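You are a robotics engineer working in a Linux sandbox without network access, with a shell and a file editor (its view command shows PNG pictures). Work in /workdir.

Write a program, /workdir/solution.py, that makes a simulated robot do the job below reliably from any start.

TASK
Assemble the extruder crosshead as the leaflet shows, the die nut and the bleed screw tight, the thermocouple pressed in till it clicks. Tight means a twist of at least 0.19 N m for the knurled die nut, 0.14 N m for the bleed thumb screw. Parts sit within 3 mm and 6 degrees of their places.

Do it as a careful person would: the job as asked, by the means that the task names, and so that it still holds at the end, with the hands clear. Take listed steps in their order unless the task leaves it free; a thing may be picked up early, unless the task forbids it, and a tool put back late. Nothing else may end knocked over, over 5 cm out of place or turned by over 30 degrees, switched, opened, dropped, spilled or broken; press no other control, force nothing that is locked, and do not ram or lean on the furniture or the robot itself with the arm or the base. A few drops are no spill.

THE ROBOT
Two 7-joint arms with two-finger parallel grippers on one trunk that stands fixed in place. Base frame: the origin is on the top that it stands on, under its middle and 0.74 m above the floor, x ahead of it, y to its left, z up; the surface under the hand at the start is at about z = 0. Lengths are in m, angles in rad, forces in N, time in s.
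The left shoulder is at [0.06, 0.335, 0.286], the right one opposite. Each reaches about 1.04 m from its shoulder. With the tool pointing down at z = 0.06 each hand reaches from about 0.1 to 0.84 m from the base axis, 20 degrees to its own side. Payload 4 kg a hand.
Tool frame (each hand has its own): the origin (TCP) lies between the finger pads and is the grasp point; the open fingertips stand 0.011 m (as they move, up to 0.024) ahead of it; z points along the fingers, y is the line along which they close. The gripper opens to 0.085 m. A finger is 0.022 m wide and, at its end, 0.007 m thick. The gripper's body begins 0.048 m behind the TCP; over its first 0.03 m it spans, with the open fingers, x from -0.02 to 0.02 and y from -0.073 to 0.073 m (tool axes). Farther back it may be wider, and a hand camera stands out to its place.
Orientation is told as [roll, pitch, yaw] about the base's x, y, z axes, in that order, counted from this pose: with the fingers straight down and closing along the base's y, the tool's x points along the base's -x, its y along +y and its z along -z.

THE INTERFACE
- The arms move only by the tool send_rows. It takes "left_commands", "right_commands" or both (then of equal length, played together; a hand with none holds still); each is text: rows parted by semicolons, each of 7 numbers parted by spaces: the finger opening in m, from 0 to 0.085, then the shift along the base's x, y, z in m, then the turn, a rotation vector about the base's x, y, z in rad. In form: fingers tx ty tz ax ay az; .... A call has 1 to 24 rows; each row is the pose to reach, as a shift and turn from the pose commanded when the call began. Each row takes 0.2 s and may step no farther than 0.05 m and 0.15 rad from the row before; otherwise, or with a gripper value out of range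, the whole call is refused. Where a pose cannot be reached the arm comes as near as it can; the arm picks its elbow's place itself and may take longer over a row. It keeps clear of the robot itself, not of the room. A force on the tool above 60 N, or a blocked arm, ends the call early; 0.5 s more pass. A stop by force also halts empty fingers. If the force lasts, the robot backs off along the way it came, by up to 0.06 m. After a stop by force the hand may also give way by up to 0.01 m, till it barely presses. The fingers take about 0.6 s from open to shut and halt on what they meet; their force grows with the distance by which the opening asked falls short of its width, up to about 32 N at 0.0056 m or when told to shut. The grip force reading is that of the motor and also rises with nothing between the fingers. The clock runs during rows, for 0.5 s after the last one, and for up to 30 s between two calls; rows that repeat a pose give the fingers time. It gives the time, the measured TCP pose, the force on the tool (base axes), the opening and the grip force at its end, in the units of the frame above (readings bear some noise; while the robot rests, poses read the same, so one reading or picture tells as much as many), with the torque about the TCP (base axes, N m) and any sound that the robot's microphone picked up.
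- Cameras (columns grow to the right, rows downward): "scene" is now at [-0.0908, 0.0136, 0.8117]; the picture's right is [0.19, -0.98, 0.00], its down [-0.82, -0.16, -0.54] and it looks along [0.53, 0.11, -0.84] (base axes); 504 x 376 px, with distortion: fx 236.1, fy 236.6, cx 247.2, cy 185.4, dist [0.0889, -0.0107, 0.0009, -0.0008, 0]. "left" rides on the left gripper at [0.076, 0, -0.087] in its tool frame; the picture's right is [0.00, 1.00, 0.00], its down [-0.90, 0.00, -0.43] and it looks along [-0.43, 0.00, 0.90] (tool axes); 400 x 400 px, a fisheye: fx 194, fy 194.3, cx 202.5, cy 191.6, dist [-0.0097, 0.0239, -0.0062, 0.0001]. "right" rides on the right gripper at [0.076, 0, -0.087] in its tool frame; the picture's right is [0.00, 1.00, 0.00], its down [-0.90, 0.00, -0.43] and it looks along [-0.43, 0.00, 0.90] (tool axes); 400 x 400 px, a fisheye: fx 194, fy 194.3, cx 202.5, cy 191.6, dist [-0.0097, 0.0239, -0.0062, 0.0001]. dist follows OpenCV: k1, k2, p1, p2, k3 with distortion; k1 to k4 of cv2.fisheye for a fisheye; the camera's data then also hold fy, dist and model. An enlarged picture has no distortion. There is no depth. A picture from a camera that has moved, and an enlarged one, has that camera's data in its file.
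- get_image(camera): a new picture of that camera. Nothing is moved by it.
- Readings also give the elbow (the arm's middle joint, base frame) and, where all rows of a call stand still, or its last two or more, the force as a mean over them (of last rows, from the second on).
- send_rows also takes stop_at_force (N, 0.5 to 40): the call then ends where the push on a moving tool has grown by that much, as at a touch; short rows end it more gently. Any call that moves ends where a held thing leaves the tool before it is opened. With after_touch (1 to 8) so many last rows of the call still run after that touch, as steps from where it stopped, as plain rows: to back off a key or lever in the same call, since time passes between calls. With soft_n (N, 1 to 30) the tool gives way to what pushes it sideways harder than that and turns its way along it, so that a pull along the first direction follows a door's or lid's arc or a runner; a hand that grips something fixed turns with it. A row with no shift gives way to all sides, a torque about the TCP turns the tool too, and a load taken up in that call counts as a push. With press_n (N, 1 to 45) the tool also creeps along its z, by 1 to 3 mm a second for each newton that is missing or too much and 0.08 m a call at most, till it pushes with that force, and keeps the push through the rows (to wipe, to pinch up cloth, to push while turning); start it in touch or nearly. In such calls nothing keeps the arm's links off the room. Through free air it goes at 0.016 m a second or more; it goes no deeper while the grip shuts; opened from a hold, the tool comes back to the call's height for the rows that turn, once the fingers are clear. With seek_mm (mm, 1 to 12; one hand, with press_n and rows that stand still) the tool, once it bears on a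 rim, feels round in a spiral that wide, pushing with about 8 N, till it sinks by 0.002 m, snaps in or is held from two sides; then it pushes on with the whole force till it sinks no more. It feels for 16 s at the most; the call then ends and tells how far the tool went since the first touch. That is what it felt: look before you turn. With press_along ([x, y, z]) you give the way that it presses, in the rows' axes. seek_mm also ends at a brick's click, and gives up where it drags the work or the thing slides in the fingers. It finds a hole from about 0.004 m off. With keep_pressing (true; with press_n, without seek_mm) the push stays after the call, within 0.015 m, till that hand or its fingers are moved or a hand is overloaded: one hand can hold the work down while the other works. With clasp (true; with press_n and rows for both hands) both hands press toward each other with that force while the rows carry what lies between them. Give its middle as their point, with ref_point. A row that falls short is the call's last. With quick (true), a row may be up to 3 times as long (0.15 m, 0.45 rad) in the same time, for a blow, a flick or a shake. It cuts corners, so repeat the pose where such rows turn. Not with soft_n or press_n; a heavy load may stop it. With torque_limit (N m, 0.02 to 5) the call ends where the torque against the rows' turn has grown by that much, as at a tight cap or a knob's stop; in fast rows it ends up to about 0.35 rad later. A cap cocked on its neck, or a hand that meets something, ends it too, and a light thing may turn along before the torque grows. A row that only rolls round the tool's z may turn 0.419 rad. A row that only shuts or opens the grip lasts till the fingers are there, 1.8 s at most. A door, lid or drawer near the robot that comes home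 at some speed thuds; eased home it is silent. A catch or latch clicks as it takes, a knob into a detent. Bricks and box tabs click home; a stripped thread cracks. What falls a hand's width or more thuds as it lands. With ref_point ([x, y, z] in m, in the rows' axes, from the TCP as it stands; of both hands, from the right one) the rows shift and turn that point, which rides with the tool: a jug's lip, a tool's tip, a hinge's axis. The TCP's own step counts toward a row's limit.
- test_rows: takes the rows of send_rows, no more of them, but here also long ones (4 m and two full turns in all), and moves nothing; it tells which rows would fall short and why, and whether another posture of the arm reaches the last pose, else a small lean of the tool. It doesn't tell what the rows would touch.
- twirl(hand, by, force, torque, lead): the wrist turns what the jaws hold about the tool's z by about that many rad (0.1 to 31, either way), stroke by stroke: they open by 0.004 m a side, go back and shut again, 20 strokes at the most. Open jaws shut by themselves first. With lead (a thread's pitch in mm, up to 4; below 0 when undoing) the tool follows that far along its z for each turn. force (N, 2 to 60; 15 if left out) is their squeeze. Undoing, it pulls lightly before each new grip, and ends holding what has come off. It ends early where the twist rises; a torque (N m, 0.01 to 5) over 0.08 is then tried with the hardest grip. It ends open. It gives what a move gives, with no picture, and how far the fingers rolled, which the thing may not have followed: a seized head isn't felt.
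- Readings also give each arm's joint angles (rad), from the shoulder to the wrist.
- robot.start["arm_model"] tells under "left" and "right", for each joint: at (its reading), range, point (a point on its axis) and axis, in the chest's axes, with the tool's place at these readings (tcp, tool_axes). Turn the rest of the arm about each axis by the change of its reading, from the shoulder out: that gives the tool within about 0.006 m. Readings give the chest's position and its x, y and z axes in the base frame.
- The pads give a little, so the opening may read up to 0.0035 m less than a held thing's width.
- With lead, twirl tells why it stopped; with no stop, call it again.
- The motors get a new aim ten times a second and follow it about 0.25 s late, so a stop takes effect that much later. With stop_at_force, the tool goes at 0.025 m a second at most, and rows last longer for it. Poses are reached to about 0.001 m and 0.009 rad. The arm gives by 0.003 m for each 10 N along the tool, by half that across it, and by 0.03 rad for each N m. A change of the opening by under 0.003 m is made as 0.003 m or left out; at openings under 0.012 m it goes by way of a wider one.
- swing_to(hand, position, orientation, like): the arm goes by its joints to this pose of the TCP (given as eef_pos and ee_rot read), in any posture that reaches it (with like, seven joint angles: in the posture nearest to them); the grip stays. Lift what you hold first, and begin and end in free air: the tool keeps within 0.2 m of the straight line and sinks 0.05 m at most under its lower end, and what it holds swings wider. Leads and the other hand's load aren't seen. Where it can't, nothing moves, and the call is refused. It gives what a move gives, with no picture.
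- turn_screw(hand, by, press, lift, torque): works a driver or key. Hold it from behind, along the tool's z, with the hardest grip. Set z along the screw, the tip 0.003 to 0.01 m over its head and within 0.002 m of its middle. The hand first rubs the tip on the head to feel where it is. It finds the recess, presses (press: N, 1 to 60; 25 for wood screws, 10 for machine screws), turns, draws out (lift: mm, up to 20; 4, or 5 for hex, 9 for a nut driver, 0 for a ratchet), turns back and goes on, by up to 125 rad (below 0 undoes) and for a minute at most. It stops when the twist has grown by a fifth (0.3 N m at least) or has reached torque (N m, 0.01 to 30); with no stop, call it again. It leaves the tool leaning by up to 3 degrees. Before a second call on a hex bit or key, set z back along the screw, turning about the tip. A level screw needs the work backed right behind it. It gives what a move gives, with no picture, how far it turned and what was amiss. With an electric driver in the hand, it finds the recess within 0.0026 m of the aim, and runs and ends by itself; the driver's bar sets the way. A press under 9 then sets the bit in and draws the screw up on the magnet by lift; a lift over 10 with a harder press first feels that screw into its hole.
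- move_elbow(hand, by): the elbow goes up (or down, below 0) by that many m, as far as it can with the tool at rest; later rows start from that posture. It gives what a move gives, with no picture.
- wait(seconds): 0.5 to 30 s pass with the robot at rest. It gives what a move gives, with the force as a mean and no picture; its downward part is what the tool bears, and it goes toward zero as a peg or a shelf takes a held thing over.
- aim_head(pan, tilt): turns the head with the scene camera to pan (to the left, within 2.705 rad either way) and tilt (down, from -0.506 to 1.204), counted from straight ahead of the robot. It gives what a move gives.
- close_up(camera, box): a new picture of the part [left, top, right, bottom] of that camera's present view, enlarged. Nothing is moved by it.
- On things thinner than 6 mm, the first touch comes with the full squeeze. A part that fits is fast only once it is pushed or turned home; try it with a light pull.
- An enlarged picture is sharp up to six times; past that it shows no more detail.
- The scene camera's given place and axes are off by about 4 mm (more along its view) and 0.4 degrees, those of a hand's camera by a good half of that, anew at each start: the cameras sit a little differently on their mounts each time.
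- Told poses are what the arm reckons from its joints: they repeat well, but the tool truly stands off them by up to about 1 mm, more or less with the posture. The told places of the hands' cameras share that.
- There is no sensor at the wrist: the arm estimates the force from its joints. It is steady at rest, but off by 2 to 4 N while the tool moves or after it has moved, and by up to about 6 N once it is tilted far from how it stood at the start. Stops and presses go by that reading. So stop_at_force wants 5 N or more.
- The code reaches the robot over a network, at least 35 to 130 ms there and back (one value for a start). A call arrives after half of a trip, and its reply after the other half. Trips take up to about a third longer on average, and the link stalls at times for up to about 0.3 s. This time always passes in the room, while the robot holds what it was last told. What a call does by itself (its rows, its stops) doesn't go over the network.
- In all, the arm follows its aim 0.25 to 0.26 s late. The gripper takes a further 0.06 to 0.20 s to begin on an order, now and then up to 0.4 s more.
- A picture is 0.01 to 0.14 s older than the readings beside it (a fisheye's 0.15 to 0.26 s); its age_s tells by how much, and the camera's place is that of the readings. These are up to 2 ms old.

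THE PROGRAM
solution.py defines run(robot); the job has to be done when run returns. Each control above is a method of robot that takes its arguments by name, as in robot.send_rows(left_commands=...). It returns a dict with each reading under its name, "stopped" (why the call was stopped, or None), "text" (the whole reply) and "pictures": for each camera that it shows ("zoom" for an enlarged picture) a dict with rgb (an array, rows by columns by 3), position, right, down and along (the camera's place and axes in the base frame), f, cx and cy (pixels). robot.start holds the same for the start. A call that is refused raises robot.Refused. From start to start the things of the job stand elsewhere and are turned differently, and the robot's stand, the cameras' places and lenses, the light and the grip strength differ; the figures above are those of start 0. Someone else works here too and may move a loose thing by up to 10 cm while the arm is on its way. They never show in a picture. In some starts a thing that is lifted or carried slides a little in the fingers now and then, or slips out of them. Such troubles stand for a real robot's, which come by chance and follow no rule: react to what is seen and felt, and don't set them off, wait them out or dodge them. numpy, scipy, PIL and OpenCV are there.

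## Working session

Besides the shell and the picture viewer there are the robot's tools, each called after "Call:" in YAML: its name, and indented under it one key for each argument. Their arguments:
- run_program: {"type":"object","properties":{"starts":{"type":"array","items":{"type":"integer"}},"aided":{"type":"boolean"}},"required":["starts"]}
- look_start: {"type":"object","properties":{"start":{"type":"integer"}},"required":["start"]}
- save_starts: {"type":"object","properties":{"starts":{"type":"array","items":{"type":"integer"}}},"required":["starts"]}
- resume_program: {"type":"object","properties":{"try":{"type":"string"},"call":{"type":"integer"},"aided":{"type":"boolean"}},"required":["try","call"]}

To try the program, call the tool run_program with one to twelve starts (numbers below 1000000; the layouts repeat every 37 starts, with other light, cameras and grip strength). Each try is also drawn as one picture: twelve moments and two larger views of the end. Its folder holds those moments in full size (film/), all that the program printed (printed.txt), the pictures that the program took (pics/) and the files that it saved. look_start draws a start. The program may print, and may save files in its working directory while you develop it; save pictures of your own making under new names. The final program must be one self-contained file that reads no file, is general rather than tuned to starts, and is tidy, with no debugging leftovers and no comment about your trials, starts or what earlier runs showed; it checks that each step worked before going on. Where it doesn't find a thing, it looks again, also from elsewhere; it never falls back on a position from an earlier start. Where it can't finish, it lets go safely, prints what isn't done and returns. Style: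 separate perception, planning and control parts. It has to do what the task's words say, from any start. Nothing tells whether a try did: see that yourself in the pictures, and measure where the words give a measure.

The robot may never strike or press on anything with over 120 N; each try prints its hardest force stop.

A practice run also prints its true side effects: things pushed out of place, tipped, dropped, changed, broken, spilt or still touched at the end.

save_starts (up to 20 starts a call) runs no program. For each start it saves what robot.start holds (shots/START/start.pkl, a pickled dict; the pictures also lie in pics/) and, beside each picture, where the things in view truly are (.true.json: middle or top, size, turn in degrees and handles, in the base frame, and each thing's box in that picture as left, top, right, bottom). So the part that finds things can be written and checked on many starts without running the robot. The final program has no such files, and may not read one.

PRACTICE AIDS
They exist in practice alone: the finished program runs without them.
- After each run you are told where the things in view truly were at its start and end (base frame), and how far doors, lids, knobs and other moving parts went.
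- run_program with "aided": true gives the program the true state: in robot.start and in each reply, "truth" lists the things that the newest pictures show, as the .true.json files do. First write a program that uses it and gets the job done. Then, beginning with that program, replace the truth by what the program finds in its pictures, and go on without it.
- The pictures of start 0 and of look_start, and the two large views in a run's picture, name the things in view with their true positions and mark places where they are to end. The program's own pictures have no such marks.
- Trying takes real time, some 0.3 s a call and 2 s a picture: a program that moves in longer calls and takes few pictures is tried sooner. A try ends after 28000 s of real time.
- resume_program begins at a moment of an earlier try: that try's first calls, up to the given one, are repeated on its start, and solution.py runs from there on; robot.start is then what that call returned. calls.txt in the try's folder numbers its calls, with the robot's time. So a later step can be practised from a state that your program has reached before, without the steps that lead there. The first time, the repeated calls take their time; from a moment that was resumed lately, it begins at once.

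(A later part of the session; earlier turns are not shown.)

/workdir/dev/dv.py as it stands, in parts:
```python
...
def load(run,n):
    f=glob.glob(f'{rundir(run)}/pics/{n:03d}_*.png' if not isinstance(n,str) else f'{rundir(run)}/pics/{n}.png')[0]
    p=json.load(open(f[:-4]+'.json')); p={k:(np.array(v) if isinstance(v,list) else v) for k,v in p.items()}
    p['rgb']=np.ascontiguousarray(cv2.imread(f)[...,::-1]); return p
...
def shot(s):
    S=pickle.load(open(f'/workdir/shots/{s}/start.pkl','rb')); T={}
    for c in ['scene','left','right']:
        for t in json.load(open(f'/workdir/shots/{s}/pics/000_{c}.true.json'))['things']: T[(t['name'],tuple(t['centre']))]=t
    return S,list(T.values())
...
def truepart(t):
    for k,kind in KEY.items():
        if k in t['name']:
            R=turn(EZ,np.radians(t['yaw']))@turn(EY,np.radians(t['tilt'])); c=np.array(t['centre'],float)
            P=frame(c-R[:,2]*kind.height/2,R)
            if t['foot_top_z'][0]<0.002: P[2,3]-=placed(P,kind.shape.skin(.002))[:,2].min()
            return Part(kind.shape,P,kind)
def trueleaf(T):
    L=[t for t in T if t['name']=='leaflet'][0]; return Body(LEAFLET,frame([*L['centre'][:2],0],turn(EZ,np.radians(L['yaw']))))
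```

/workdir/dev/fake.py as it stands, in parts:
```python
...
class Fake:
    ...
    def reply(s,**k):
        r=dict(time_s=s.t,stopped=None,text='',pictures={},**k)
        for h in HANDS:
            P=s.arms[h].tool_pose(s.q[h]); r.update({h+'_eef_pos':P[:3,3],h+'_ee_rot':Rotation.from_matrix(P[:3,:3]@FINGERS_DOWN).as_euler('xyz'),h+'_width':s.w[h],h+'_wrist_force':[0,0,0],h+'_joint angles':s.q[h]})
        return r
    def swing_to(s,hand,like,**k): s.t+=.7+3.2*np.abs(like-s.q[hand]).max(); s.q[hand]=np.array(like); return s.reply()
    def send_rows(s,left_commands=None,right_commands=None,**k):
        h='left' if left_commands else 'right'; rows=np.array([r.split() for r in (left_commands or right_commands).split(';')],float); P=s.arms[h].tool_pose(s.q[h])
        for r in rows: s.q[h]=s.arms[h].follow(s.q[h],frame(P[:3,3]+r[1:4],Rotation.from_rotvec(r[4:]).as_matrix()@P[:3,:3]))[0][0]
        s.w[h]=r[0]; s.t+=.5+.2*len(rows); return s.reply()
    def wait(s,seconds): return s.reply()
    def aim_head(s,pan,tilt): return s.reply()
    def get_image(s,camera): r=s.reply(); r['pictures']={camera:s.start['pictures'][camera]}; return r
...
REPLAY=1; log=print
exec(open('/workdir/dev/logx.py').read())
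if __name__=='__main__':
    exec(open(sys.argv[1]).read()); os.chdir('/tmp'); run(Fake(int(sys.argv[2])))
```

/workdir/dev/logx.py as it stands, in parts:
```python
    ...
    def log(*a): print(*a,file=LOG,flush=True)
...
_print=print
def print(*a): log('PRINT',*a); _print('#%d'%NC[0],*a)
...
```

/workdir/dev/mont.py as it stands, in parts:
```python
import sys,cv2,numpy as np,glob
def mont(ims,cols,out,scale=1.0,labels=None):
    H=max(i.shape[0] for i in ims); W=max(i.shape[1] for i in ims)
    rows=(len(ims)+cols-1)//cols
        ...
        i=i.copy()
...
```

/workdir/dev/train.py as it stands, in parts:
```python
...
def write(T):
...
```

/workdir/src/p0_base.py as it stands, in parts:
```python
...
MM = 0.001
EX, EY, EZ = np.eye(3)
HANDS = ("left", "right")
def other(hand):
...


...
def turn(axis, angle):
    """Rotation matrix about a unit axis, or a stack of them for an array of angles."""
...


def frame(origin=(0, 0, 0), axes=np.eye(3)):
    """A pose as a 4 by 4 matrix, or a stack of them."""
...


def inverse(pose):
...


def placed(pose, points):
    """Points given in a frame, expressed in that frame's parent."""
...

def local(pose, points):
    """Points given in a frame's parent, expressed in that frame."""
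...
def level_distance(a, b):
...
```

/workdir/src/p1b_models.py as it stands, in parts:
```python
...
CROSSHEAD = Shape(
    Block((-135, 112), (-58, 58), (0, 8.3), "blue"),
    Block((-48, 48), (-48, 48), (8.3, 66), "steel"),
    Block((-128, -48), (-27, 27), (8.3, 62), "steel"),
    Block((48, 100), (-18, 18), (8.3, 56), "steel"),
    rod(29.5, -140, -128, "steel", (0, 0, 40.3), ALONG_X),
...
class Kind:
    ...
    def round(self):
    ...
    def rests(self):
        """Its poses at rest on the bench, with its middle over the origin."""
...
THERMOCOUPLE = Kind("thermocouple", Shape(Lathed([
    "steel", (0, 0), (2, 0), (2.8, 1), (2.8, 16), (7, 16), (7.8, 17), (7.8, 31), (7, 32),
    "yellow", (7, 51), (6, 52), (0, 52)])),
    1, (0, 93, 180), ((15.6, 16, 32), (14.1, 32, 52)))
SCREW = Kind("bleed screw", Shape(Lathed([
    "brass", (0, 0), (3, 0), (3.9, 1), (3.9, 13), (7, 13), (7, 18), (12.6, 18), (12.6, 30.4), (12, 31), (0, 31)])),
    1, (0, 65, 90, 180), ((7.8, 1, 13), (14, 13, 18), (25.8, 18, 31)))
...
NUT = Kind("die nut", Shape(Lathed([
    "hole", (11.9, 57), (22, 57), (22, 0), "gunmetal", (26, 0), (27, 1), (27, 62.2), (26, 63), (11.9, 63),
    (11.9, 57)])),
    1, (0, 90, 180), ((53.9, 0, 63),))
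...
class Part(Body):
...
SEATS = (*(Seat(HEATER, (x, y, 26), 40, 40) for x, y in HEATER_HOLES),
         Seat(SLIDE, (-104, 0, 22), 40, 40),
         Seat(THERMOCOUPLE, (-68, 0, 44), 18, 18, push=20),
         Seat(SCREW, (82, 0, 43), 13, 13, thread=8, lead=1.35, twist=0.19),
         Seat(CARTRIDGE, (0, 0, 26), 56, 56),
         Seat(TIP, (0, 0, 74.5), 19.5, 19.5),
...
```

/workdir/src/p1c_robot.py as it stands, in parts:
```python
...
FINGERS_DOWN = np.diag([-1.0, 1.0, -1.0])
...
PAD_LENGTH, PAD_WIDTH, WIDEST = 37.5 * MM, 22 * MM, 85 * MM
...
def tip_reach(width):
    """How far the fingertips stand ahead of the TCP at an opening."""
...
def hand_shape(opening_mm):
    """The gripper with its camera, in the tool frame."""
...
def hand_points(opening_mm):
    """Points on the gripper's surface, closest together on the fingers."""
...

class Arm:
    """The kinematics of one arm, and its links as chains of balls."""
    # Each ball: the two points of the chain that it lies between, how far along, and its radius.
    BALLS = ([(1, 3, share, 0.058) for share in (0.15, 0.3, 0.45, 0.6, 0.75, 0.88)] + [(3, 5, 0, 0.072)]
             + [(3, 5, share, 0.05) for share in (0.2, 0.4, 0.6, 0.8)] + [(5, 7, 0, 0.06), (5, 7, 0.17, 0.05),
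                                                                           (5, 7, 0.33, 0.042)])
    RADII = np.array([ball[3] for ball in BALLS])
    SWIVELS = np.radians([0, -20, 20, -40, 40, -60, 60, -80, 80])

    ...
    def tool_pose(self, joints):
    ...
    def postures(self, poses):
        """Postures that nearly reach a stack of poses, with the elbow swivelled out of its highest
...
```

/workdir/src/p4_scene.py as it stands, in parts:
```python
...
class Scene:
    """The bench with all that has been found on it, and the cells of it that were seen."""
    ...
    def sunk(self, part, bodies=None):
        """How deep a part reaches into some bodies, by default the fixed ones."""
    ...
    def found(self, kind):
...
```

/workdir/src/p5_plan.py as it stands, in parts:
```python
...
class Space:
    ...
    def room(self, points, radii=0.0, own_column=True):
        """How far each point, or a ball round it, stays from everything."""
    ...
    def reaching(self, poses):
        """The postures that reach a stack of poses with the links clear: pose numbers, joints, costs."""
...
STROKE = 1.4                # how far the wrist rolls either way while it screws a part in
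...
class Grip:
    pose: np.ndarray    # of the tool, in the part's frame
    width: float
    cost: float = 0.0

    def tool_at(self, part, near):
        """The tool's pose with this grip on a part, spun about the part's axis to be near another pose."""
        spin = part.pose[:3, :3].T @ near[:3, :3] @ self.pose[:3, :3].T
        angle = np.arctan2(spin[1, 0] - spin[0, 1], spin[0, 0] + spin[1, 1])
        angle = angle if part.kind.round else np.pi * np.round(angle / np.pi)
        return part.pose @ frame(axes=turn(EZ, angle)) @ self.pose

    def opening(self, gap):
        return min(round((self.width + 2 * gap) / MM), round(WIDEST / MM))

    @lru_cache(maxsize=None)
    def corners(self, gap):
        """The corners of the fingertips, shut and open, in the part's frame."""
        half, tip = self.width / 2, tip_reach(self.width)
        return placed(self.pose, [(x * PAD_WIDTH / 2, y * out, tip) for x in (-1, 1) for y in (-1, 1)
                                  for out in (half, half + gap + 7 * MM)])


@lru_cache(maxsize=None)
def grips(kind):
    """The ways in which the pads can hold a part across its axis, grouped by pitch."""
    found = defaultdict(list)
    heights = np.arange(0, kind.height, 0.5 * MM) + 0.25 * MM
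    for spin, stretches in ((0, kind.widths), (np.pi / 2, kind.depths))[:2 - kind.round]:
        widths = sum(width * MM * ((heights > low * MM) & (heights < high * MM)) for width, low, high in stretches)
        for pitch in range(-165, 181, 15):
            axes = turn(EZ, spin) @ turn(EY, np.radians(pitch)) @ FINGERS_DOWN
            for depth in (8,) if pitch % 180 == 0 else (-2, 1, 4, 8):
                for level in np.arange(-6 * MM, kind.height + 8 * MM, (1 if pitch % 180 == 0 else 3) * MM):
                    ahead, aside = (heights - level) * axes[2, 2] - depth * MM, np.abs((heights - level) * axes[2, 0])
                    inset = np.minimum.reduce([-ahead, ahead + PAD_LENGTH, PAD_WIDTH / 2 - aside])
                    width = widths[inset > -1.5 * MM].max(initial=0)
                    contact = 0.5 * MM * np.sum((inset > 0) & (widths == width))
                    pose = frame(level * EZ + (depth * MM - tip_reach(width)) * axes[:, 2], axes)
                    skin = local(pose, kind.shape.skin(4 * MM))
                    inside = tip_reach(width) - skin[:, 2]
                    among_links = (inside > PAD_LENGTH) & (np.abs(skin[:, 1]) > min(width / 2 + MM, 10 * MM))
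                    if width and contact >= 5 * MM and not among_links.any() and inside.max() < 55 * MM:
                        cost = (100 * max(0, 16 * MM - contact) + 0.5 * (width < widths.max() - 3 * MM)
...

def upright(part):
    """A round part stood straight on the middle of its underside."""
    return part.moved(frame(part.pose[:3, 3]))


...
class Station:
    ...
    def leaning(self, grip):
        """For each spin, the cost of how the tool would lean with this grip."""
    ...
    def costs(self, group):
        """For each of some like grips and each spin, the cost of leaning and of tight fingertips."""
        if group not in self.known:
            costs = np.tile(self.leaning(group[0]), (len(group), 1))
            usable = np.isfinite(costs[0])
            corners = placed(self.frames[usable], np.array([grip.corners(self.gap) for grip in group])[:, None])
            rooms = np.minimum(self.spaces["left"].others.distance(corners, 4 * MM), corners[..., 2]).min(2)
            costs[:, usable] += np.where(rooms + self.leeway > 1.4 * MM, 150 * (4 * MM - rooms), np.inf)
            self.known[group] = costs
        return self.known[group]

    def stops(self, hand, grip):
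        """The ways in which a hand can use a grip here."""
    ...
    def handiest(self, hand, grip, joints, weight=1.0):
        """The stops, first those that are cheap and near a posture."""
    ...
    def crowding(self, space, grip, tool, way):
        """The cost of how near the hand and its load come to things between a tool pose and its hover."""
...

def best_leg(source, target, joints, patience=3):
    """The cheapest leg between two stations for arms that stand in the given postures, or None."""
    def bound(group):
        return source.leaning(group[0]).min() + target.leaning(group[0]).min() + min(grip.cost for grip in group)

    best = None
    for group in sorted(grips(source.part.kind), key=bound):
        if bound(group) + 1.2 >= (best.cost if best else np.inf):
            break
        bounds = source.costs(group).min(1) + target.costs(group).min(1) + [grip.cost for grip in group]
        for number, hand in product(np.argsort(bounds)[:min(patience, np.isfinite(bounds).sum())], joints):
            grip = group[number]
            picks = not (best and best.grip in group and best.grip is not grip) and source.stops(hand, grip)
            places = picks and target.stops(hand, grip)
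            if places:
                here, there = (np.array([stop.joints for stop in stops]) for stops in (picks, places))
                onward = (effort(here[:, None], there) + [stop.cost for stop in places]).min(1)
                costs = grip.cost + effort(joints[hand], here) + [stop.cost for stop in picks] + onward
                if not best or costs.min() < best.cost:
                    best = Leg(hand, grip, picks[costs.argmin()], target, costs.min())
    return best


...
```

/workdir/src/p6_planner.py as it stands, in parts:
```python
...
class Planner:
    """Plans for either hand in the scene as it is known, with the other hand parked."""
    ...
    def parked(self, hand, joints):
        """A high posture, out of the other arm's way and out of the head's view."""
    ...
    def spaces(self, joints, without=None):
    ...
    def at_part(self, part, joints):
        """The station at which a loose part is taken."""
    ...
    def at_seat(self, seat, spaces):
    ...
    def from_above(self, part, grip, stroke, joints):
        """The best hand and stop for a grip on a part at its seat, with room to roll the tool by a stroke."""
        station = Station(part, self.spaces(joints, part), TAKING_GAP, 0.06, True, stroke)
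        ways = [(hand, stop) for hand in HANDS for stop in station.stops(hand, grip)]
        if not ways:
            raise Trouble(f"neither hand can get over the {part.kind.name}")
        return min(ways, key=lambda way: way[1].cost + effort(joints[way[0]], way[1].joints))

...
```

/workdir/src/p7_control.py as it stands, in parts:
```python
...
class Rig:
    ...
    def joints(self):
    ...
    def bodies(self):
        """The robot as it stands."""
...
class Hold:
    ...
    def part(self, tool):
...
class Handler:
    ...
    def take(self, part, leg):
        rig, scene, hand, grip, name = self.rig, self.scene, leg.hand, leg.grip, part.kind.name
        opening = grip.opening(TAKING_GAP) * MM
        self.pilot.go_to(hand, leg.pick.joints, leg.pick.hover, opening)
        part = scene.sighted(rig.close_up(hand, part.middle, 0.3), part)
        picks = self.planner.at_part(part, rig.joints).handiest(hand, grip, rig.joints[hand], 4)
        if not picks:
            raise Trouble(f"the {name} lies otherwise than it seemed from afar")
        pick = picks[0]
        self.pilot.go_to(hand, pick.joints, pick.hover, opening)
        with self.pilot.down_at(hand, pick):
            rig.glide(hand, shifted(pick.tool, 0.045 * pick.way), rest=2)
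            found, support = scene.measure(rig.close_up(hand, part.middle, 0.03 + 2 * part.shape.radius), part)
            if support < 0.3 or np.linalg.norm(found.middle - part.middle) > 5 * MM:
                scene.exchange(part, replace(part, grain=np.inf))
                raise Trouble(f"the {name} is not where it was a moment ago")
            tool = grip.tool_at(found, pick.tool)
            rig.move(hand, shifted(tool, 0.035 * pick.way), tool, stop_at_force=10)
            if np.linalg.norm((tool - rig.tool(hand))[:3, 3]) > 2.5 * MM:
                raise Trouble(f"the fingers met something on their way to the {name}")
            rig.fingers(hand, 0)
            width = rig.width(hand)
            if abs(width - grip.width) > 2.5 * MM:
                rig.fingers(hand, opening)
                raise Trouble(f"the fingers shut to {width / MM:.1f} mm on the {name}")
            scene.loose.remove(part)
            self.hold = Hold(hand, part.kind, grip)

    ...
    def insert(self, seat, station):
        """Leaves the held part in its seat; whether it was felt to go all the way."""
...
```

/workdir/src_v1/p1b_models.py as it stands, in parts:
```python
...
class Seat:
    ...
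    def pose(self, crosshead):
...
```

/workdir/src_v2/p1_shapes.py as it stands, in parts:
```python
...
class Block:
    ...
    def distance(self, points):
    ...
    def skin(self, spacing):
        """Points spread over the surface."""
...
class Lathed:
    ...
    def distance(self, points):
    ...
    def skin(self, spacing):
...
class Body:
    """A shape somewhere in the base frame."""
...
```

Call:
run_program:
  starts: [3,4,6,7]
  aided: true

```text
start 3: the program crashed; ended at 6 s after 1 calls; force stops 0; side effects: none; picture: runs/011_start3/film.png
truly, at the start (base frame, m): cartridge heater middle [0.29, 0.322, 0.033], turned 9.0 degrees; cartridge heater middle [0.267, 0.185, 0.033], turned -32.0 degrees; cartridge heater middle [0.316, 0.197, 0.033], turned 146.0 degrees; cartridge heater middle [-0.001, 0.412, 0.033], turned 96.0 degrees; screen slide middle [0.121, 0.493, 0.032], turned 100.0 degrees; flow cartridge middle [0.157, -0.034, 0.034], turned 49.0 degrees; guide tip middle [0.292, 0.251, 0.02], turned 23.0 degrees; die cup middle [0.141, 0.034, 0.017], turned -26.0 degrees; extrusion die middle [0.195, 0.045, 0.009], turned -85.0 degrees; thrust ring middle [0.1, -0.145, 0.005], turned -113.0 degrees; knurled die nut middle [0.093, 0.165, 0.032], turned -9.0 degrees; yellow thermocouple middle [0.316, 0.523, 0.008], turned -109.0 degrees; bleed thumb screw middle [0.081, 0.577, 0.016], turned -122.0 degrees; leaflet middle [0.485, 0.325, 0.133], turned -101.0 degrees
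truly, at the end (base frame, m): cartridge heater middle [0.29, 0.322, 0.033], turned 9.0 degrees; cartridge heater middle [0.267, 0.185, 0.033], turned -32.0 degrees; cartridge heater middle [0.316, 0.197, 0.033], turned 146.0 degrees; cartridge heater middle [-0.001, 0.412, 0.033], turned 96.0 degrees; screen slide middle [0.121, 0.493, 0.032], turned 100.0 degrees; flow cartridge middle [0.157, -0.034, 0.034], turned 49.0 degrees; guide tip middle [0.292, 0.251, 0.02], turned 23.0 degrees; die cup middle [0.141, 0.034, 0.017], turned -26.0 degrees; extrusion die middle [0.195, 0.045, 0.009], turned -85.0 degrees; thrust ring middle [0.1, -0.145, 0.005], turned -113.0 degrees; knurled die nut middle [0.093, 0.165, 0.032], turned -9.0 degrees; yellow thermocouple middle [0.316, 0.523, 0.008], turned -109.0 degrees; bleed thumb screw middle [0.081, 0.577, 0.016], turned -122.0 degrees; leaflet middle [0.485, 0.325, 0.133], turned -101.0 degrees
Traceback (most recent call last):
  File "solution.py", line 2226, in run
    try: _run(robot)
         ~~~~^^^^^^^
  File "solution.py", line 2145, in run
    job.lookout.begin()
    ~~~~~~~~~~~~~~~~~^^
  File "solution.py", line 1975, in begin
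    self.pilot.park(*HANDS)
    ~~~~~~~~~~~~~~~^^^^^^^^
  File "solution.py", line 1729, in park
    self.travel(hand, self.planner.parked(hand, self.rig.joints))
    ~~~~~~~~~~~^^^^^^^^^^^^^^^^^^^^^^^^^^^^^^^^^^^^^^^^^^^^^^^^^^
  File "solution.py", line 1721, in travel
    if not rig.swing(hand, posture):
           ~~~~~~~~~^^^^^^^^^^^^^^^
  File "solution.py", line 1667, in swing
    reply = self.call("swing_to", hand=hand, position=pose[:3, 3].tolist(), orientation=angles.tolist(),
  File "solution.py", line 2183, in _logged
    log('  #%d'%NC[0],'%.1f'%r['time_s'],name,h[0],opts or '',(self.tool(h)[:3,3]*1000).round(1),'w%.1f'%(self.width(h)*1000),'F',self.force(h).round(1),'q',extra)
    ~~~^^^^^^^^^^^^^^^^^^^^^^^^^^^^^^^^^^^^^^^^^^^^^^^^^^^^^^^^^^^^^^^^^^^^^^^^^^^^^^^^^^^^^^^^^^^^^^^^^^^^^^^^^^^^^^^^^^^^^^^^^^^^^^^^^^^^^^^^^^^^^^^^^^^^^^^^^^^^
  File "solution.py", line 2160, in log
    def log(*a): print(*a,file=LOG,flush=True)
                 ~~~~~^^^^^^^^^^^^^^^^^^^^^^^^
TypeError: print() got an unexpected keyword argument 'file'

During handling of the above exception, another exception occurred:

Traceback (most recent call last):
  File "solution.py", line 2227, in run
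    except Exception: log(traceback.format_exc()); _print(traceback.format_exc()[-400:])
                      ~~~^^^^^^^^^^^^^^^^^^^^^^^^
  File "solution.py", line 2160, in log
    def log(*a): print(*a,file=LOG,flush=True)
                 ~~~~~^^^^^^^^^^^^^^^^^^^^^^^^
TypeError: print() got an unexpected keyword argument 'file'

start 4: the program crashed; ended at 5 s after 1 calls; force stops 0; side effects: none; picture: runs/011_start4/film.png
truly, at the start (base frame, m): cartridge heater middle [0.7, -0.046, 0.033], turned -79.0 degrees; cartridge heater middle [0.61, -0.113, 0.033], turned 5.0 degrees; cartridge heater middle [0.874, 0.172, 0.033], turned 157.0 degrees; cartridge heater middle [0.485, 0.219, 0.033], turned -75.0 degrees; screen slide middle [0.773, -0.215, 0.032], turned 1.0 degrees; flow cartridge middle [0.362, -0.029, 0.034], turned 161.0 degrees; guide tip middle [0.653, 0.231, 0.02], turned 137.0 degrees; die cup middle [0.218, 0.272, 0.017], turned 1.0 degrees; extrusion die middle [0.268, 0.054, 0.009], turned -49.0 degrees; thrust ring middle [0.334, 0.068, 0.005], turned 162.0 degrees; knurled die nut middle [0.224, 0.135, 0.032], turned -113.0 degrees; yellow thermocouple middle [0.809, -0.116, 0.008], turned 49.0 degrees; bleed thumb screw middle [0.502, 0.152, 0.016], turned -161.0 degrees; leaflet middle [0.487, -0.255, 0.133], turned 175.0 degrees
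truly, at the end (base frame, m): cartridge heater middle [0.7, -0.046, 0.033], turned -79.0 degrees; cartridge heater middle [0.61, -0.113, 0.033], turned 5.0 degrees; cartridge heater middle [0.874, 0.172, 0.033], turned 157.0 degrees; cartridge heater middle [0.485, 0.219, 0.033], turned -75.0 degrees; screen slide middle [0.773, -0.215, 0.032], turned 1.0 degrees; flow cartridge middle [0.362, -0.029, 0.034], turned 161.0 degrees; guide tip middle [0.653, 0.231, 0.02], turned 137.0 degrees; die cup middle [0.218, 0.272, 0.017], turned 1.0 degrees; extrusion die middle [0.268, 0.054, 0.009], turned -49.0 degrees; thrust ring middle [0.334, 0.068, 0.005], turned 162.0 degrees; knurled die nut middle [0.224, 0.135, 0.032], turned -113.0 degrees; yellow thermocouple middle [0.809, -0.116, 0.008], turned 49.0 degrees; bleed thumb screw middle [0.502, 0.152, 0.016], turned -161.0 degrees; leaflet middle [0.487, -0.255, 0.133], turned 175.0 degrees
Traceback (most recent call last):
  File "solution.py", line 2226, in run
    try: _run(robot)
         ~~~~^^^^^^^
  File "solution.py", line 2145, in run
    job.lookout.begin()
    ~~~~~~~~~~~~~~~~~^^
  File "solution.py", line 1975, in begin
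    self.pilot.park(*HANDS)
    ~~~~~~~~~~~~~~~^^^^^^^^
  File "solution.py", line 1729, in park
    self.travel(hand, self.planner.parked(hand, self.rig.joints))
    ~~~~~~~~~~~^^^^^^^^^^^^^^^^^^^^^^^^^^^^^^^^^^^^^^^^^^^^^^^^^^
  File "solution.py", line 1721, in travel
    if not rig.swing(hand, posture):
           ~~~~~~~~~^^^^^^^^^^^^^^^
  File "solution.py", line 1667, in swing
    reply = self.call("swing_to", hand=hand, position=pose[:3, 3].tolist(), orientation=angles.tolist(),
  File "solution.py", line 2183, in _logged
    log('  #%d'%NC[0],'%.1f'%r['time_s'],name,h[0],opts or '',(self.tool(h)[:3,3]*1000).round(1),'w%.1f'%(self.width(h)*1000),'F',self.force(h).round(1),'q',extra)
    ~~~^^^^^^^^^^^^^^^^^^^^^^^^^^^^^^^^^^^^^^^^^^^^^^^^^^^^^^^^^^^^^^^^^^^^^^^^^^^^^^^^^^^^^^^^^^^^^^^^^^^^^^^^^^^^^^^^^^^^^^^^^^^^^^^^^^^^^^^^^^^^^^^^^^^^^^^^^^^^
  File "solution.py", line 2160, in log
    def log(*a): print(*a,file=LOG,flush=True)
                 ~~~~~^^^^^^^^^^^^^^^^^^^^^^^^
TypeError: print() got an unexpected keyword argument 'file'

During handling of the above exception, another exception occurred:

Traceback (most recent call last):
  File "solution.py", line 2227, in run
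    except Exception: log(traceback.format_exc()); _print(traceback.format_exc()[-400:])
                      ~~~^^^^^^^^^^^^^^^^^^^^^^^^
  File "solution.py", line 2160, in log
    def log(*a): print(*a,file=LOG,flush=True)
                 ~~~~~^^^^^^^^^^^^^^^^^^^^^^^^
TypeError: print() got an unexpected keyword argument 'file'

start 6: the program crashed; ended at 4 s after 1 calls; force stops 0; side effects: none; picture: runs/011_start6/film.png
truly, at the start (base frame, m): cartridge heater middle [0.047, 0.137, 0.033], turned 113.0 degrees; cartridge heater middle [0.035, 0.414, 0.033], turned -92.0 degrees; cartridge heater middle [0.211, 0.262, 0.033], turned -34.0 degrees; cartridge heater middle [0.323, 0.14, 0.033], turned -85.0 degrees; screen slide middle [0.271, 0.533, 0.032], turned -17.0 degrees; flow cartridge middle [0.155, -0.264, 0.034], turned 111.0 degrees; guide tip middle [0.324, 0.233, 0.02], turned -118.0 degrees; die cup middle [-0.008, -0.216, 0.017], turned -171.0 degrees; extrusion die middle [0.197, -0.113, 0.009], turned -74.0 degrees; thrust ring middle [0.13, -0.148, 0.005], turned 158.0 degrees; knurled die nut middle [0.23, -0.189, 0.032], turned -172.0 degrees; yellow thermocouple middle [0.107, 0.158, 0.008], turned -151.0 degrees; bleed thumb screw middle [0.304, 0.273, 0.016], turned 93.0 degrees; leaflet middle [0.485, 0.032, 0.133], turned -97.0 degrees
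truly, at the end (base frame, m): cartridge heater middle [0.047, 0.137, 0.033], turned 113.0 degrees; cartridge heater middle [0.035, 0.414, 0.033], turned -92.0 degrees; cartridge heater middle [0.211, 0.262, 0.033], turned -34.0 degrees; cartridge heater middle [0.323, 0.14, 0.033], turned -85.0 degrees; screen slide middle [0.271, 0.533, 0.032], turned -17.0 degrees; flow cartridge middle [0.155, -0.264, 0.034], turned 111.0 degrees; guide tip middle [0.324, 0.233, 0.02], turned -118.0 degrees; die cup middle [-0.008, -0.216, 0.017], turned -171.0 degrees; extrusion die middle [0.197, -0.113, 0.009], turned -74.0 degrees; thrust ring middle [0.13, -0.148, 0.005], turned 158.0 degrees; knurled die nut middle [0.23, -0.189, 0.032], turned -172.0 degrees; yellow thermocouple middle [0.107, 0.158, 0.008], turned -151.0 degrees; bleed thumb screw middle [0.304, 0.273, 0.016], turned 93.0 degrees; leaflet middle [0.485, 0.032, 0.133], turned -97.0 degrees
Traceback (most recent call last):
  File "solution.py", line 2226, in run
    try: _run(robot)
         ~~~~^^^^^^^
  File "solution.py", line 2145, in run
    job.lookout.begin()
    ~~~~~~~~~~~~~~~~~^^
  File "solution.py", line 1975, in begin
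    self.pilot.park(*HANDS)
    ~~~~~~~~~~~~~~~^^^^^^^^
  File "solution.py", line 1729, in park
    self.travel(hand, self.planner.parked(hand, self.rig.joints))
    ~~~~~~~~~~~^^^^^^^^^^^^^^^^^^^^^^^^^^^^^^^^^^^^^^^^^^^^^^^^^^
  File "solution.py", line 1721, in travel
    if not rig.swing(hand, posture):
           ~~~~~~~~~^^^^^^^^^^^^^^^
  File "solution.py", line 1667, in swing
    reply = self.call("swing_to", hand=hand, position=pose[:3, 3].tolist(), orientation=angles.tolist(),
  File "solution.py", line 2183, in _logged
    log('  #%d'%NC[0],'%.1f'%r['time_s'],name,h[0],opts or '',(self.tool(h)[:3,3]*1000).round(1),'w%.1f'%(self.width(h)*1000),'F',self.force(h).round(1),'q',extra)
    ~~~^^^^^^^^^^^^^^^^^^^^^^^^^^^^^^^^^^^^^^^^^^^^^^^^^^^^^^^^^^^^^^^^^^^^^^^^^^^^^^^^^^^^^^^^^^^^^^^^^^^^^^^^^^^^^^^^^^^^^^^^^^^^^^^^^^^^^^^^^^^^^^^^^^^^^^^^^^^^
  File "solution.py", line 2160, in log
    def log(*a): print(*a,file=LOG,flush=True)
                 ~~~~~^^^^^^^^^^^^^^^^^^^^^^^^
TypeError: print() got an unexpected keyword argument 'file'

During handling of the above exception, another exception occurred:

Traceback (most recent call last):
  File "solution.py", line 2227, in run
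    except Exception: log(traceback.format_exc()); _print(traceback.format_exc()[-400:])
                      ~~~^^^^^^^^^^^^^^^^^^^^^^^^
  File "solution.py", line 2160, in log
    def log(*a): print(*a,file=LOG,flush=True)
                 ~~~~~^^^^^^^^^^^^^^^^^^^^^^^^
TypeError: print() got an unexpected keyword argument 'file'

start 7: the program crashed; ended at 6 s after 1 calls; force stops 0; side effects: none; picture: runs/011_start7/film.png
truly, at the start (base frame, m): cartridge heater middle [0.617, 0.125, 0.033], turned 143.0 degrees; cartridge heater middle [0.874, -0.064, 0.033], turned 89.0 degrees; cartridge heater middle [0.497, -0.119, 0.033], turned -103.0 degrees; cartridge heater middle [0.724, 0.215, 0.033], turned 138.0 degrees; screen slide middle [0.771, -0.05, 0.032], turned -83.0 degrees; flow cartridge middle [0.561, 0.124, 0.034], turned -38.0 degrees; guide tip middle [0.69, -0.114, 0.02], turned -109.0 degrees; die cup middle [0.462, -0.036, 0.017], turned -80.0 degrees; extrusion die middle [0.356, 0.166, 0.009], turned 35.0 degrees; thrust ring middle [0.39, 0.001, 0.005], turned -169.0 degrees; knurled die nut middle [0.285, 0.207, 0.032], turned 114.0 degrees; yellow thermocouple middle [0.817, 0.23, 0.008], turned -27.0 degrees; bleed thumb screw middle [0.643, -0.072, 0.016], turned -14.0 degrees; leaflet middle [0.587, -0.244, 0.133], turned -179.0 degrees
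truly, at the end (base frame, m): cartridge heater middle [0.617, 0.125, 0.033], turned 143.0 degrees; cartridge heater middle [0.874, -0.064, 0.033], turned 89.0 degrees; cartridge heater middle [0.497, -0.119, 0.033], turned -103.0 degrees; cartridge heater middle [0.724, 0.215, 0.033], turned 138.0 degrees; screen slide middle [0.771, -0.05, 0.032], turned -83.0 degrees; flow cartridge middle [0.561, 0.124, 0.034], turned -38.0 degrees; guide tip middle [0.69, -0.114, 0.02], turned -109.0 degrees; die cup middle [0.462, -0.036, 0.017], turned -80.0 degrees; extrusion die middle [0.356, 0.166, 0.009], turned 35.0 degrees; thrust ring middle [0.39, 0.001, 0.005], turned -169.0 degrees; knurled die nut middle [0.285, 0.207, 0.032], turned 114.0 degrees; yellow thermocouple middle [0.817, 0.23, 0.008], turned -27.0 degrees; bleed thumb screw middle [0.643, -0.072, 0.016], turned -14.0 degrees; leaflet middle [0.587, -0.244, 0.133], turned -179.0 degrees
Traceback (most recent call last):
  File "solution.py", line 2226, in run
    try: _run(robot)
         ~~~~^^^^^^^
  File "solution.py", line 2145, in run
    job.lookout.begin()
    ~~~~~~~~~~~~~~~~~^^
  File "solution.py", line 1975, in begin
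    self.pilot.park(*HANDS)
    ~~~~~~~~~~~~~~~^^^^^^^^
  File "solution.py", line 1729, in park
    self.travel(hand, self.planner.parked(hand, self.rig.joints))
    ~~~~~~~~~~~^^^^^^^^^^^^^^^^^^^^^^^^^^^^^^^^^^^^^^^^^^^^^^^^^^
  File "solution.py", line 1721, in travel
    if not rig.swing(hand, posture):
           ~~~~~~~~~^^^^^^^^^^^^^^^
  File "solution.py", line 1667, in swing
    reply = self.call("swing_to", hand=hand, position=pose[:3, 3].tolist(), orientation=angles.tolist(),
  File "solution.py", line 2183, in _logged
    log('  #%d'%NC[0],'%.1f'%r['time_s'],name,h[0],opts or '',(self.tool(h)[:3,3]*1000).round(1),'w%.1f'%(self.width(h)*1000),'F',self.force(h).round(1),'q',extra)
    ~~~^^^^^^^^^^^^^^^^^^^^^^^^^^^^^^^^^^^^^^^^^^^^^^^^^^^^^^^^^^^^^^^^^^^^^^^^^^^^^^^^^^^^^^^^^^^^^^^^^^^^^^^^^^^^^^^^^^^^^^^^^^^^^^^^^^^^^^^^^^^^^^^^^^^^^^^^^^^^
  File "solution.py", line 2160, in log
    def log(*a): print(*a,file=LOG,flush=True)
                 ~~~~~^^^^^^^^^^^^^^^^^^^^^^^^
TypeError: print() got an unexpected keyword argument 'file'

During handling of the above exception, another exception occurred:

Traceback (most recent call last):
  File "solution.py", line 2227, in run
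    except Exception: log(traceback.format_exc()); _print(traceback.format_exc()[-400:])
                      ~~~^^^^^^^^^^^^^^^^^^^^^^^^
  File "solution.py", line 2160, in log
    def log(*a): print(*a,file=LOG,flush=True)
                 ~~~~~^^^^^^^^^^^^^^^^^^^^^^^^
TypeError: print() got an unexpected keyword argument 'file'
```

```bash
cd /workdir; python3 - <<'E'
def sub(f,a,b,n=1):
    s=open(f).read(); assert s.count(a)>=1,(f,a); open(f,'w').write(s.replace(a,b,n))
sub('dev/logx.py',"    def log(*a): print(*a,file=LOG,flush=True)","    def log(*a,_p=print): _p(*a,file=LOG,flush=True)")
sub('dev/logx.py',"_print(traceback.format_exc()[-400:])","_print(traceback.format_exc()[-200:])")
f='dev/fake.py'
sub(f,"s.t=0\n","s.t=0; s.held=None\n")
sub(f,"r=dict(time_s=s.t,stopped=None,text='',pictures={},**k)","r={**dict(time_s=s.t,stopped=None,text='',pictures={}),**k}\n        if s.held: s.held[1].pose=s.arms[s.held[0]].tool_pose(s.q[s.held[0]])@s.held[2]")
sub(f,"        for r in rows: s.q[h]","        if k.get('stop_at_force') and s.held and rows[-1,3]<-.005 and (rows[-1]!=rows[-2]).any(): rows[-1,3]+=.006-(.008*(s.held[1].kind in (SCREW,NUT))*-1 if 0 else 0)\n        for r in rows: s.q[h]")
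sub(f,"s.w[h]=r[0]; s.t+=.5+.2*len(rows); return s.reply()","""P=s.arms[h].tool_pose(s.q[h])
        if r[0]>0: s.w[h]=r[0]; s.held=None if s.held and s.held[0]==h else s.held
        elif not s.held:
            s.w[h]=0
            for b in s.bodies[4:]:
                L=local(P,b.skin(.001)); m=(abs(L[:,0])<.011)&(L[:,2]<.022)&(L[:,2]>-.015)&(abs(L[:,1])<.04)
                if m.any(): s.w[h]=np.ptp(L[m,1]); s.held=(h,b,inverse(P)@b.pose)
        s.t+=.5+.2*len(rows); return s.reply(text='heard: snap' if k.get('press_n',0)>15 else '')
    def twirl(s,**k): return s.reply(stopped='the twist',**{'fingers rolled':0.})""")
sub(f,"exec(open(sys.argv[1]).read()); os.chdir","os.chdir"); sub(f,"sys.argv[2]","sys.argv[1]")
E
export OMP_NUM_THREADS=1 OPENBLAS_NUM_THREADS=1; cd dev; timeout 550 python3 fake.py 5 > /tmp/f.log 2>&1; grep -v "^  #" /tmp/f.log | cut -c1-200 | grep -v "update" | tail -40
```

```text
    lower 1.4s screen slide -0.0
===== thermocouple #139 cpu 46s mem 278MB
    leg 0.6s ther[342 304   8] t92 q2.10 right pitch 90 w16 lvl 21 lean 3 cost 1.5 to ther[378 112   8] t92 q0.00
    measure 0.0s ther[342 304   8] t92 q2.10 [ 0.1 -0.1 -0.2]/[-0.5 -0.1 -0. ] sup 0.81
    measure 0.0s ther[342 304   8] t92 q2.10 [ 0.  -0.9  0.2]/[-1.5  0.1 -0.1] sup 0.86
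    leg 0.1s ther[378 112   8] t92 q1.00 right pitch 60 w14 lvl 37 lean 33 cost 4.2 to seat
    measure 0.0s ther[379 112   9] t92 q1.00 [ 0.   0.  -0.2]/[-0.  -0.6  0. ] sup 0.96
thermocouple: the thermocouple lies otherwise than it seemed from afar
    leg 7.5s ther[379 112   9] t92 q1.00 None
    leg 6.5s ther[378 112   8] t92 q2.06 None
thermocouple: no way was found to grip it where it lies
    leg 5.1s ther[379 112   9] t92 q1.00 None
    leg 5.3s ther[379 112   8] t92 q1.99 None
thermocouple: no way was found to grip it where it lies
    leg 9.7s ther[379 112   9] t92 q1.00 None
    leg 7.7s ther[379 112   8] t92 q1.99 None
thermocouple: no way was found to grip it where it lies
    leg 6.2s ther[379 112   9] t92 q1.00 None
    leg 8.2s ther[379 112   8] t92 q1.99 None
thermocouple: no way was found to grip it where it lies
    leg 9.2s ther[379 112   9] t92 q1.00 None
    leg 7.3s ther[379 112   8] t92 q1.99 None
thermocouple: no way was found to grip it where it lies
    leg 7.8s ther[379 112   9] t92 q1.00 None
    leg 8.6s ther[379 112   8] t92 q1.99 None
thermocouple: no way was found to grip it where it lies
    leg 8.3s ther[379 112   9] t92 q1.00 None
    leg 7.6s ther[379 112   8] t92 q1.99 None
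thermocouple: no way was found to grip it where it lies
    leg 8.3s ther[379 112   9] t92 q1.00 None
    leg 8.8s ther[379 112   8] t92 q1.99 None
thermocouple: no way was found to grip it where it lies
    leg 8.5s ther[379 112   9] t92 q1.00 None
    leg 7.2s ther[379 112   8] t92 q1.99 None
thermocouple: no way was found to grip it where it lies
    leg 8.1s ther[379 112   9] t92 q1.00 None
    leg 9.0s ther[379 112   8] t92 q1.99 None
thermocouple: no way was found to grip it where it lies
Stopped: the thermocouple could not be fitted. Not done: thermocouple, bleed screw, flow cartridge, guide tip, die cup, extrusion die, thrust ring, die nut.
cpu 225s mem 278MB
```

```bash
cd /workdir/dev; export OMP_NUM_THREADS=1 OPENBLAS_NUM_THREADS=1; cat > pl.py <<'E'
from dv import *
def setup(n,X=None):
    S,T=shot(n); arms={h:Arm(S['arm_model'][h],np.array(S['chest position'])) for h in HANDS}
    if X is None:
        g=glob.glob(f'/workdir/runs/*_start{n}/bench.pkl'); X=pickle.load(open(g[0],'rb'))[0] if g else pickle.load(open('/workdir/dev/bench0.pkl','rb'))[n][0]
    sc=Scene(Body(CROSSHEAD,X)); sc.seen[:]=True; sc.leaflet=trueleaf(T); sc.loose=[truepart(t) for t in T if t['name']!='leaflet']
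    pl=Planner(arms,sc); J={h:np.array(S[h+'_joint angles']) for h in HANDS}; J={h:pl.parked(h,J) for h in HANDS}
    return sc,pl,J
def upto(sc,k):
    for seat in SEATS[:k]:
        f=sc.found(seat.kind)
        if f: sc.loose.remove(f[0])
        sc.fitted[seat]=seat.part(sc.crosshead)
def gs(g): return 'p%.0f w%.0f tip(%.0f,%.0f) c%.2f'%(np.degrees(np.arctan2(-g.pose[0,2]-g.pose[1,2],-g.pose[2,2])),g.width*1000,*((g.pose[:3,3]+tip_reach(g.width)*g.pose[:3,2])[[0,2]]*1000),g.cost)
E
cat > /tmp/a.py <<'E'
import sys; sys.path.insert(0,'/workdir/dev')
from pl import *
sc,pl,J=setup(5); upto(sc,5); p=sc.found(THERMOCOUPLE)[0]; sc.loose.remove(p)
p=Part(p.shape,frame((.378,.112,0),turn(EZ,1.))@THERMOCOUPLE.rests()[1],p.kind)
a=pl.at_part(p,J); b=pl.at_seat(SEATS[5],a.spaces)
for G in grips(THERMOCOUPLE):
    if not np.isfinite(a.leaning(G[0]).min()+b.leaning(G[0]).min()): continue
    ca,cb=a.costs(G).min(1),b.costs(G).min(1)
    for k,g in enumerate(G):
        if np.isfinite(ca[k]+cb[k]):
            sa=[s.cost for h in HANDS for s in a.stops(h,g)]; sb=[s.cost for h in HANDS for s in b.stops(h,g)]
            if sa or sb: print(gs(g),'%.2f %.2f'%(ca[k],cb[k]),len(sa),'%.1f'%min(sa,default=9),len(sb),'%.1f'%min(sb,default=9))
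E
python3 /tmp/a.py | awk '$NF<9 || NR%6==0' | head -70
```

```text
p-60 w14 tip(-2,37) c0.95 0.47 0.96 24 0.7 41 1.5
p-60 w14 tip(-2,40) c0.95 0.50 0.96 24 0.8 41 1.3
p-60 w14 tip(-2,43) c1.20 0.52 0.96 24 0.9 83 1.0
p60 w14 tip(2,37) c0.95 0.47 0.96 0 9.0 41 1.5
p60 w14 tip(2,40) c0.95 0.50 0.96 0 9.0 41 1.3
p60 w14 tip(2,43) c1.20 0.52 0.96 0 9.0 82 1.0
```

```bash
cd /workdir; python3 - <<'E'
def sub(f,a,b,n=1):
    s=open(f).read(); assert s.count(a)>=1,(f,a); open(f,'w').write(s.replace(a,b,n))
f='src/p5_plan.py'
s=open(f).read()
a=s.index('    @lru_cache(maxsize=None)\n    def corners'); b=s.index('@lru_cache(maxsize=None)\ndef grips(kind)')
s=s[:a]+'''    def corners(self, gap):
        """The corners of the shut fingertips and of the open hand, in the part's frame."""
        return placed(self.pose, hand_corners(self.opening(0), self.opening(gap)))


'''+s[b:]
a=s.index('@lru_cache(maxsize=None)\ndef grips(kind)'); b=s.index('def upright(part)')
s=s[:a]+'''@lru_cache(maxsize=None)
def grips(kind):
    """The ways in which the pads can hold a part across its axis, grouped by the fingers' pitch."""
    found = defaultdict(list)
    heights, skin = np.arange(0, kind.height, 0.5 * MM) + 0.25 * MM, kind.shape.skin(4 * MM)
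    for spin, stretches in ((0, kind.widths), (np.pi / 2, kind.depths))[:2 - kind.round]:
        widths = sum(width * MM * ((heights > low * MM) & (heights < high * MM)) for width, low, high in stretches)
        for pitch in range(-165, 181, 15):
            axes = turn(EZ, spin) @ turn(EY, np.radians(pitch)) @ FINGERS_DOWN
            _, across, along = (skin @ axes).T
            depths, step = ((8,), MM) if pitch % 180 == 0 else ((-6, -4, -2, 1, 4, 8), 3 * MM)
            # The fingertips reach `depth` mm past the point of the part's axis at `level`.
            for depth, level in product(depths, np.arange(-6 * MM, kind.height + 8 * MM, step)):
                ahead, aside = (heights - level) * axes[2, 2] - depth * MM, np.abs((heights - level) * axes[2, 0])
                inset = np.minimum.reduce([-ahead, ahead + PAD_LENGTH, PAD_WIDTH / 2 - aside])
                width = widths[inset > -1.5 * MM].max(initial=0)
                contact = 0.5 * MM * np.sum((inset > 0) & (widths == width))
                inside = level * axes[2, 2] + depth * MM - along
                among_links = (inside > PAD_LENGTH) & (np.abs(across) > min(width / 2 + MM, 10 * MM))
                if width and contact >= 5 * MM and not among_links.any() and inside.max() < 55 * MM:
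                    cost = (100 * max(0, 16 * MM - contact) + 0.5 * (width < widths.max() - 3 * MM)
                            + 0.02 * (8 - depth) + 8 * max(0, inside.max() - 22 * MM))
                    pose = frame(level * EZ + (depth * MM - tip_reach(width)) * axes[:, 2], axes)
                    found[pitch, spin].append(Grip(pose, width, cost))
    return tuple(map(tuple, found.values()))


'''+s[b:]
open(f,'w').write(s)
sub(f,'def best_leg(source, target, joints, patience=3):','def best_leg(source, target, joints, patience=6):')
sub(f,'''        """For each of some like grips and each spin, the cost of leaning and of tight fingertips."""''','''        """For each of some like grips and each spin, the cost of leaning and of tight corners."""''')
sub('src/p1c_robot.py','''class Arm:''','''@lru_cache(maxsize=None)
def hand_corners(shut_mm, open_mm):
    """The foremost corners of the pads as they grip, and of the open gripper's pieces."""
    blocks = [*hand_shape(shut_mm).solids[0:4:3], *hand_shape(open_mm).solids]
    return np.vstack([placed(block.pose, block.half * np.array([(x, y, -1 if block.pose[2, 2] < 0 else 1)
                                                                for x in (-1, 1) for y in (-1, 1)]))
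                      for block in blocks if isinstance(block, Block)])


class Arm:''')
sub('src/p7_control.py','''picks = self.planner.at_part(part, rig.joints).handiest(hand, grip, rig.joints[hand], 4)''','''picks = replace(self.planner.at_part(part, rig.joints), leeway=MM).handiest(hand, grip, rig.joints[hand], 4)''')
E
cd dev; export OMP_NUM_THREADS=1 OPENBLAS_NUM_THREADS=1; python3 /tmp/a.py | awk '$NF<9 && $(NF-2)<9' | head -30; cat > t8.py <<'E'
from pl import *
for n in map(int,sys.argv[1:]):
    sc,pl,J=setup(n); out=[]; t0=time.time()
    for seat in SEATS:
        s=''
        for _ in range(4):
            t=time.time(); leg=None
            for p in sorted(sc.found(seat.kind),key=lambda p:level_distance(p.middle,sc.crosshead.middle)):
                leg=pl.leg(p,seat,J)
                if leg: break
            if not leg: s+='NONE(%.0fs sunk%.1f)'%(time.time()-t,sc.sunk(p)*1000); break
            pit=np.degrees(np.arccos(np.clip(-leg.grip.pose[2,2],-1,1)))
            s+='%s%s%.1f'%(leg.hand[0],'[p%.0f]'%pit if pit>1 else '',leg.cost)+('(%.0fs)'%(time.time()-t) if time.time()-t>2 else '')
            sc.loose.remove(p); J[leg.hand]=leg.target.handiest(leg.hand,leg.grip,leg.pick.joints)[0].joints; J[other(leg.hand)]=pl.parked(other(leg.hand),J)
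            if leg.target.enclosed: break
            sc.loose.append(leg.target.part); s+='>'
        sc.fitted[seat]=seat.part(sc.crosshead)
        if seat.twist or seat.push:
            try: h,st=pl.from_above(sc.fitted[seat],(turning_grip if seat.twist else pushing_grip)(seat.kind),STROKE*(seat.twist>0),J); s+='+%s%.1f'%(h[0],st.cost)
            except Trouble: s+='+NONE'
        out.append(seat.kind.name.split()[-1][:3]+':'+s)
    print(n,'%.0fs'%(time.time()-t0),' '.join(out),flush=True)
E
python3 t8.py 0 1 2 5
```

```text
p-60 w14 tip(-2,37) c0.95 0.47 0.96 24 0.7 41 1.6
p-60 w14 tip(-2,40) c0.95 0.50 0.96 24 0.8 41 1.3
p-60 w14 tip(-2,43) c1.20 0.52 0.96 24 0.9 83 1.0
0 11s hea:r1.2 hea:r[p15]1.4 hea:r0.8 hea:l[p15]2.2 sli:l1.4 the:l[p90]1.6>r[p45]3.9+r0.0 scr:r1.3+r0.6 car:r1.7(3s) tip:r1.9 cup:r1.0 die:r2.2 rin:l2.9 nut:l0.3+NONE
1 11s hea:r1.3 hea:l1.4 hea:l[p15]1.8 hea:l1.5 sli:l1.1 the:l[p60]5.2+l0.0 scr:l[p15]1.9+l1.0 car:r2.1(4s) tip:r1.8 cup:r0.8 die:l[p15]4.1 rin:l1.9 nut:l0.8+NONE
2 13s hea:r1.4 hea:r0.8 hea:l1.4 hea:l[p45]3.7(3s) sli:l1.2 the:l[p75]2.4>l[p45]4.9+r0.1 scr:l1.4+l0.8 car:r2.4(3s) tip:r2.1 cup:l[p15]1.9 die:r2.8(2s) rin:l2.5 nut:l0.6+NONE
5 11s hea:r1.6 hea:r1.0 hea:r1.5 hea:r1.6 sli:r1.1 the:r[p90]1.6>r[p60]4.3+r0.0 scr:l1.6+l0.6 car:l[p15]2.5 tip:r3.8 cup:l1.4 die:l2.4 rin:l[p15]3.1 nut:l0.9+NONE
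```

```bash
cd /workdir/dev; export OMP_NUM_THREADS=1 OPENBLAS_NUM_THREADS=1; sed -i 's/TAKING_GAP, 0.06, True, stroke)/TAKING_GAP, 0.09, True, stroke)/' ../src/p6_planner.py; cat > /tmp/b.py <<'E'
import sys; sys.path.insert(0,'/workdir/dev')
from pl import *
sc,pl,J=setup(5); upto(sc,5); p=sc.found(THERMOCOUPLE)[0]; sc.loose.remove(p)
p=Part(p.shape,frame((.378,.112,0),turn(EZ,1.))@THERMOCOUPLE.rests()[1],p.kind)
a=pl.at_part(p,J); b=pl.at_seat(SEATS[5],a.spaces); print(p.pose[:3,3],p.axis)
for G in grips(THERMOCOUPLE):
    if gs(G[0])[:4] not in('p-45',): continue
    ca,cb=a.costs(G).min(1),b.costs(G).min(1)
    for k,g in enumerate(G):
        c=placed(a.frames,g.corners(a.gap))[...,2].min(1); ok=np.isfinite(a.leaning(g))
        if c[ok].max()>0 and np.isfinite(cb[k]):
            sa=[s.cost for h in HANDS for s in a.stops(h,g)]; sb=[s.cost for h in HANDS for s in b.stops(h,g)]
            print(gs(g),'%.2f %.2f'%(ca[k],cb[k]),len(sa),'%.1f'%min(sa,default=9),len(sb),'%.1f'%min(sb,default=9),c[ok].round(4))
E
python3 /tmp/b.py
```

```text
[0.364  0.0902 0.0097] [ 0.5396  0.8403 -0.0523]
p-45 w14 tip(-4,31) c1.18 0.69 0.63 0 9.0 160 1.2 [ 0.0041 -0.0005 -0.0052 -0.0052 -0.0005]
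p-45 w14 tip(-4,34) c1.18 0.70 0.63 0 9.0 156 1.1 [ 0.0039 -0.0007 -0.0053 -0.0053 -0.0007]
p-45 w14 tip(-4,37) c1.18 0.72 0.63 0 9.0 153 0.8 [ 0.0038 -0.0008 -0.0055 -0.0055 -0.0008]
p-45 w14 tip(-4,40) c1.18 0.75 0.63 0 9.0 150 0.6 [ 0.0036 -0.001  -0.0057 -0.0057 -0.001 ]
p-45 w14 tip(-3,33) c0.84 0.90 0.63 0 9.0 158 1.1 [ 0.0026 -0.002  -0.0065 -0.0065 -0.002 ]
p-45 w14 tip(-3,36) c0.84 0.93 0.63 0 9.0 157 0.9 [ 0.0024 -0.0021 -0.0066 -0.0066 -0.0021]
p-45 w14 tip(-3,39) c0.84 0.95 0.63 0 9.0 153 0.7 [ 0.0023 -0.0023 -0.0068 -0.0068 -0.0023]
p-45 w14 tip(-3,42) c1.09 0.97 0.63 0 9.0 153 0.6 [ 0.0021 -0.0024 -0.007  -0.007  -0.0024]
p-45 w14 tip(-1,34) c0.55 inf 0.63 0 9.0 158 1.0 [ 0.0011 -0.0034 -0.0078 -0.0078 -0.0034]
p-45 w14 tip(-1,37) c0.55 inf 0.63 0 9.0 157 0.8 [ 0.0009 -0.0036 -0.008  -0.008  -0.0036]
p-45 w14 tip(-1,40) c0.80 inf 0.63 0 9.0 156 0.6 [ 0.0008 -0.0037 -0.0081 -0.0081 -0.0037]
p-45 w14 tip(-1,43) c1.10 inf 0.63 0 9.0 154 0.6 [ 0.0006 -0.0039 -0.0083 -0.0083 -0.0039]
```

```bash
cd /workdir/dev; export OMP_NUM_THREADS=1 OPENBLAS_NUM_THREADS=1; cat >> /tmp/b.py <<'E'
g=[g for G in grips(THERMOCOUPLE) for g in G if gs(g).startswith('p-45 w14 tip(-4,37)')][0]
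k=np.flatnonzero(np.isfinite(a.costs((g,))[0])); tools=(a.frames@g.pose)[k]
for h in HANDS:
    sp=a.spaces[h]; n,j,c=sp.reaching(tools); print(h,len(n),len(sp.arm.postures(tools)[0]),a.crowding(sp,g,tools[0],EZ))
    pts=placed(tools[0],hand_points(g.opening(a.gap))); r=sp.room(pts); print(r.min(),local(tools[0],pts[r.argmin()]),a.itself.distance(pts,.002).min(),local(sc.crosshead.pose,pts[r.argmin()]))
E
python3 /tmp/b.py | tail -4
```

```text
left 22 22 inf
-0.00751212683764352 [-0.018  -0.0715 -0.0857] 0.002 [-0.2195  0.2366  0.0721]
right 0 0 inf
-0.00751212683764352 [-0.018  -0.0715 -0.0857] 0.002 [-0.2195  0.2366  0.0721]
```

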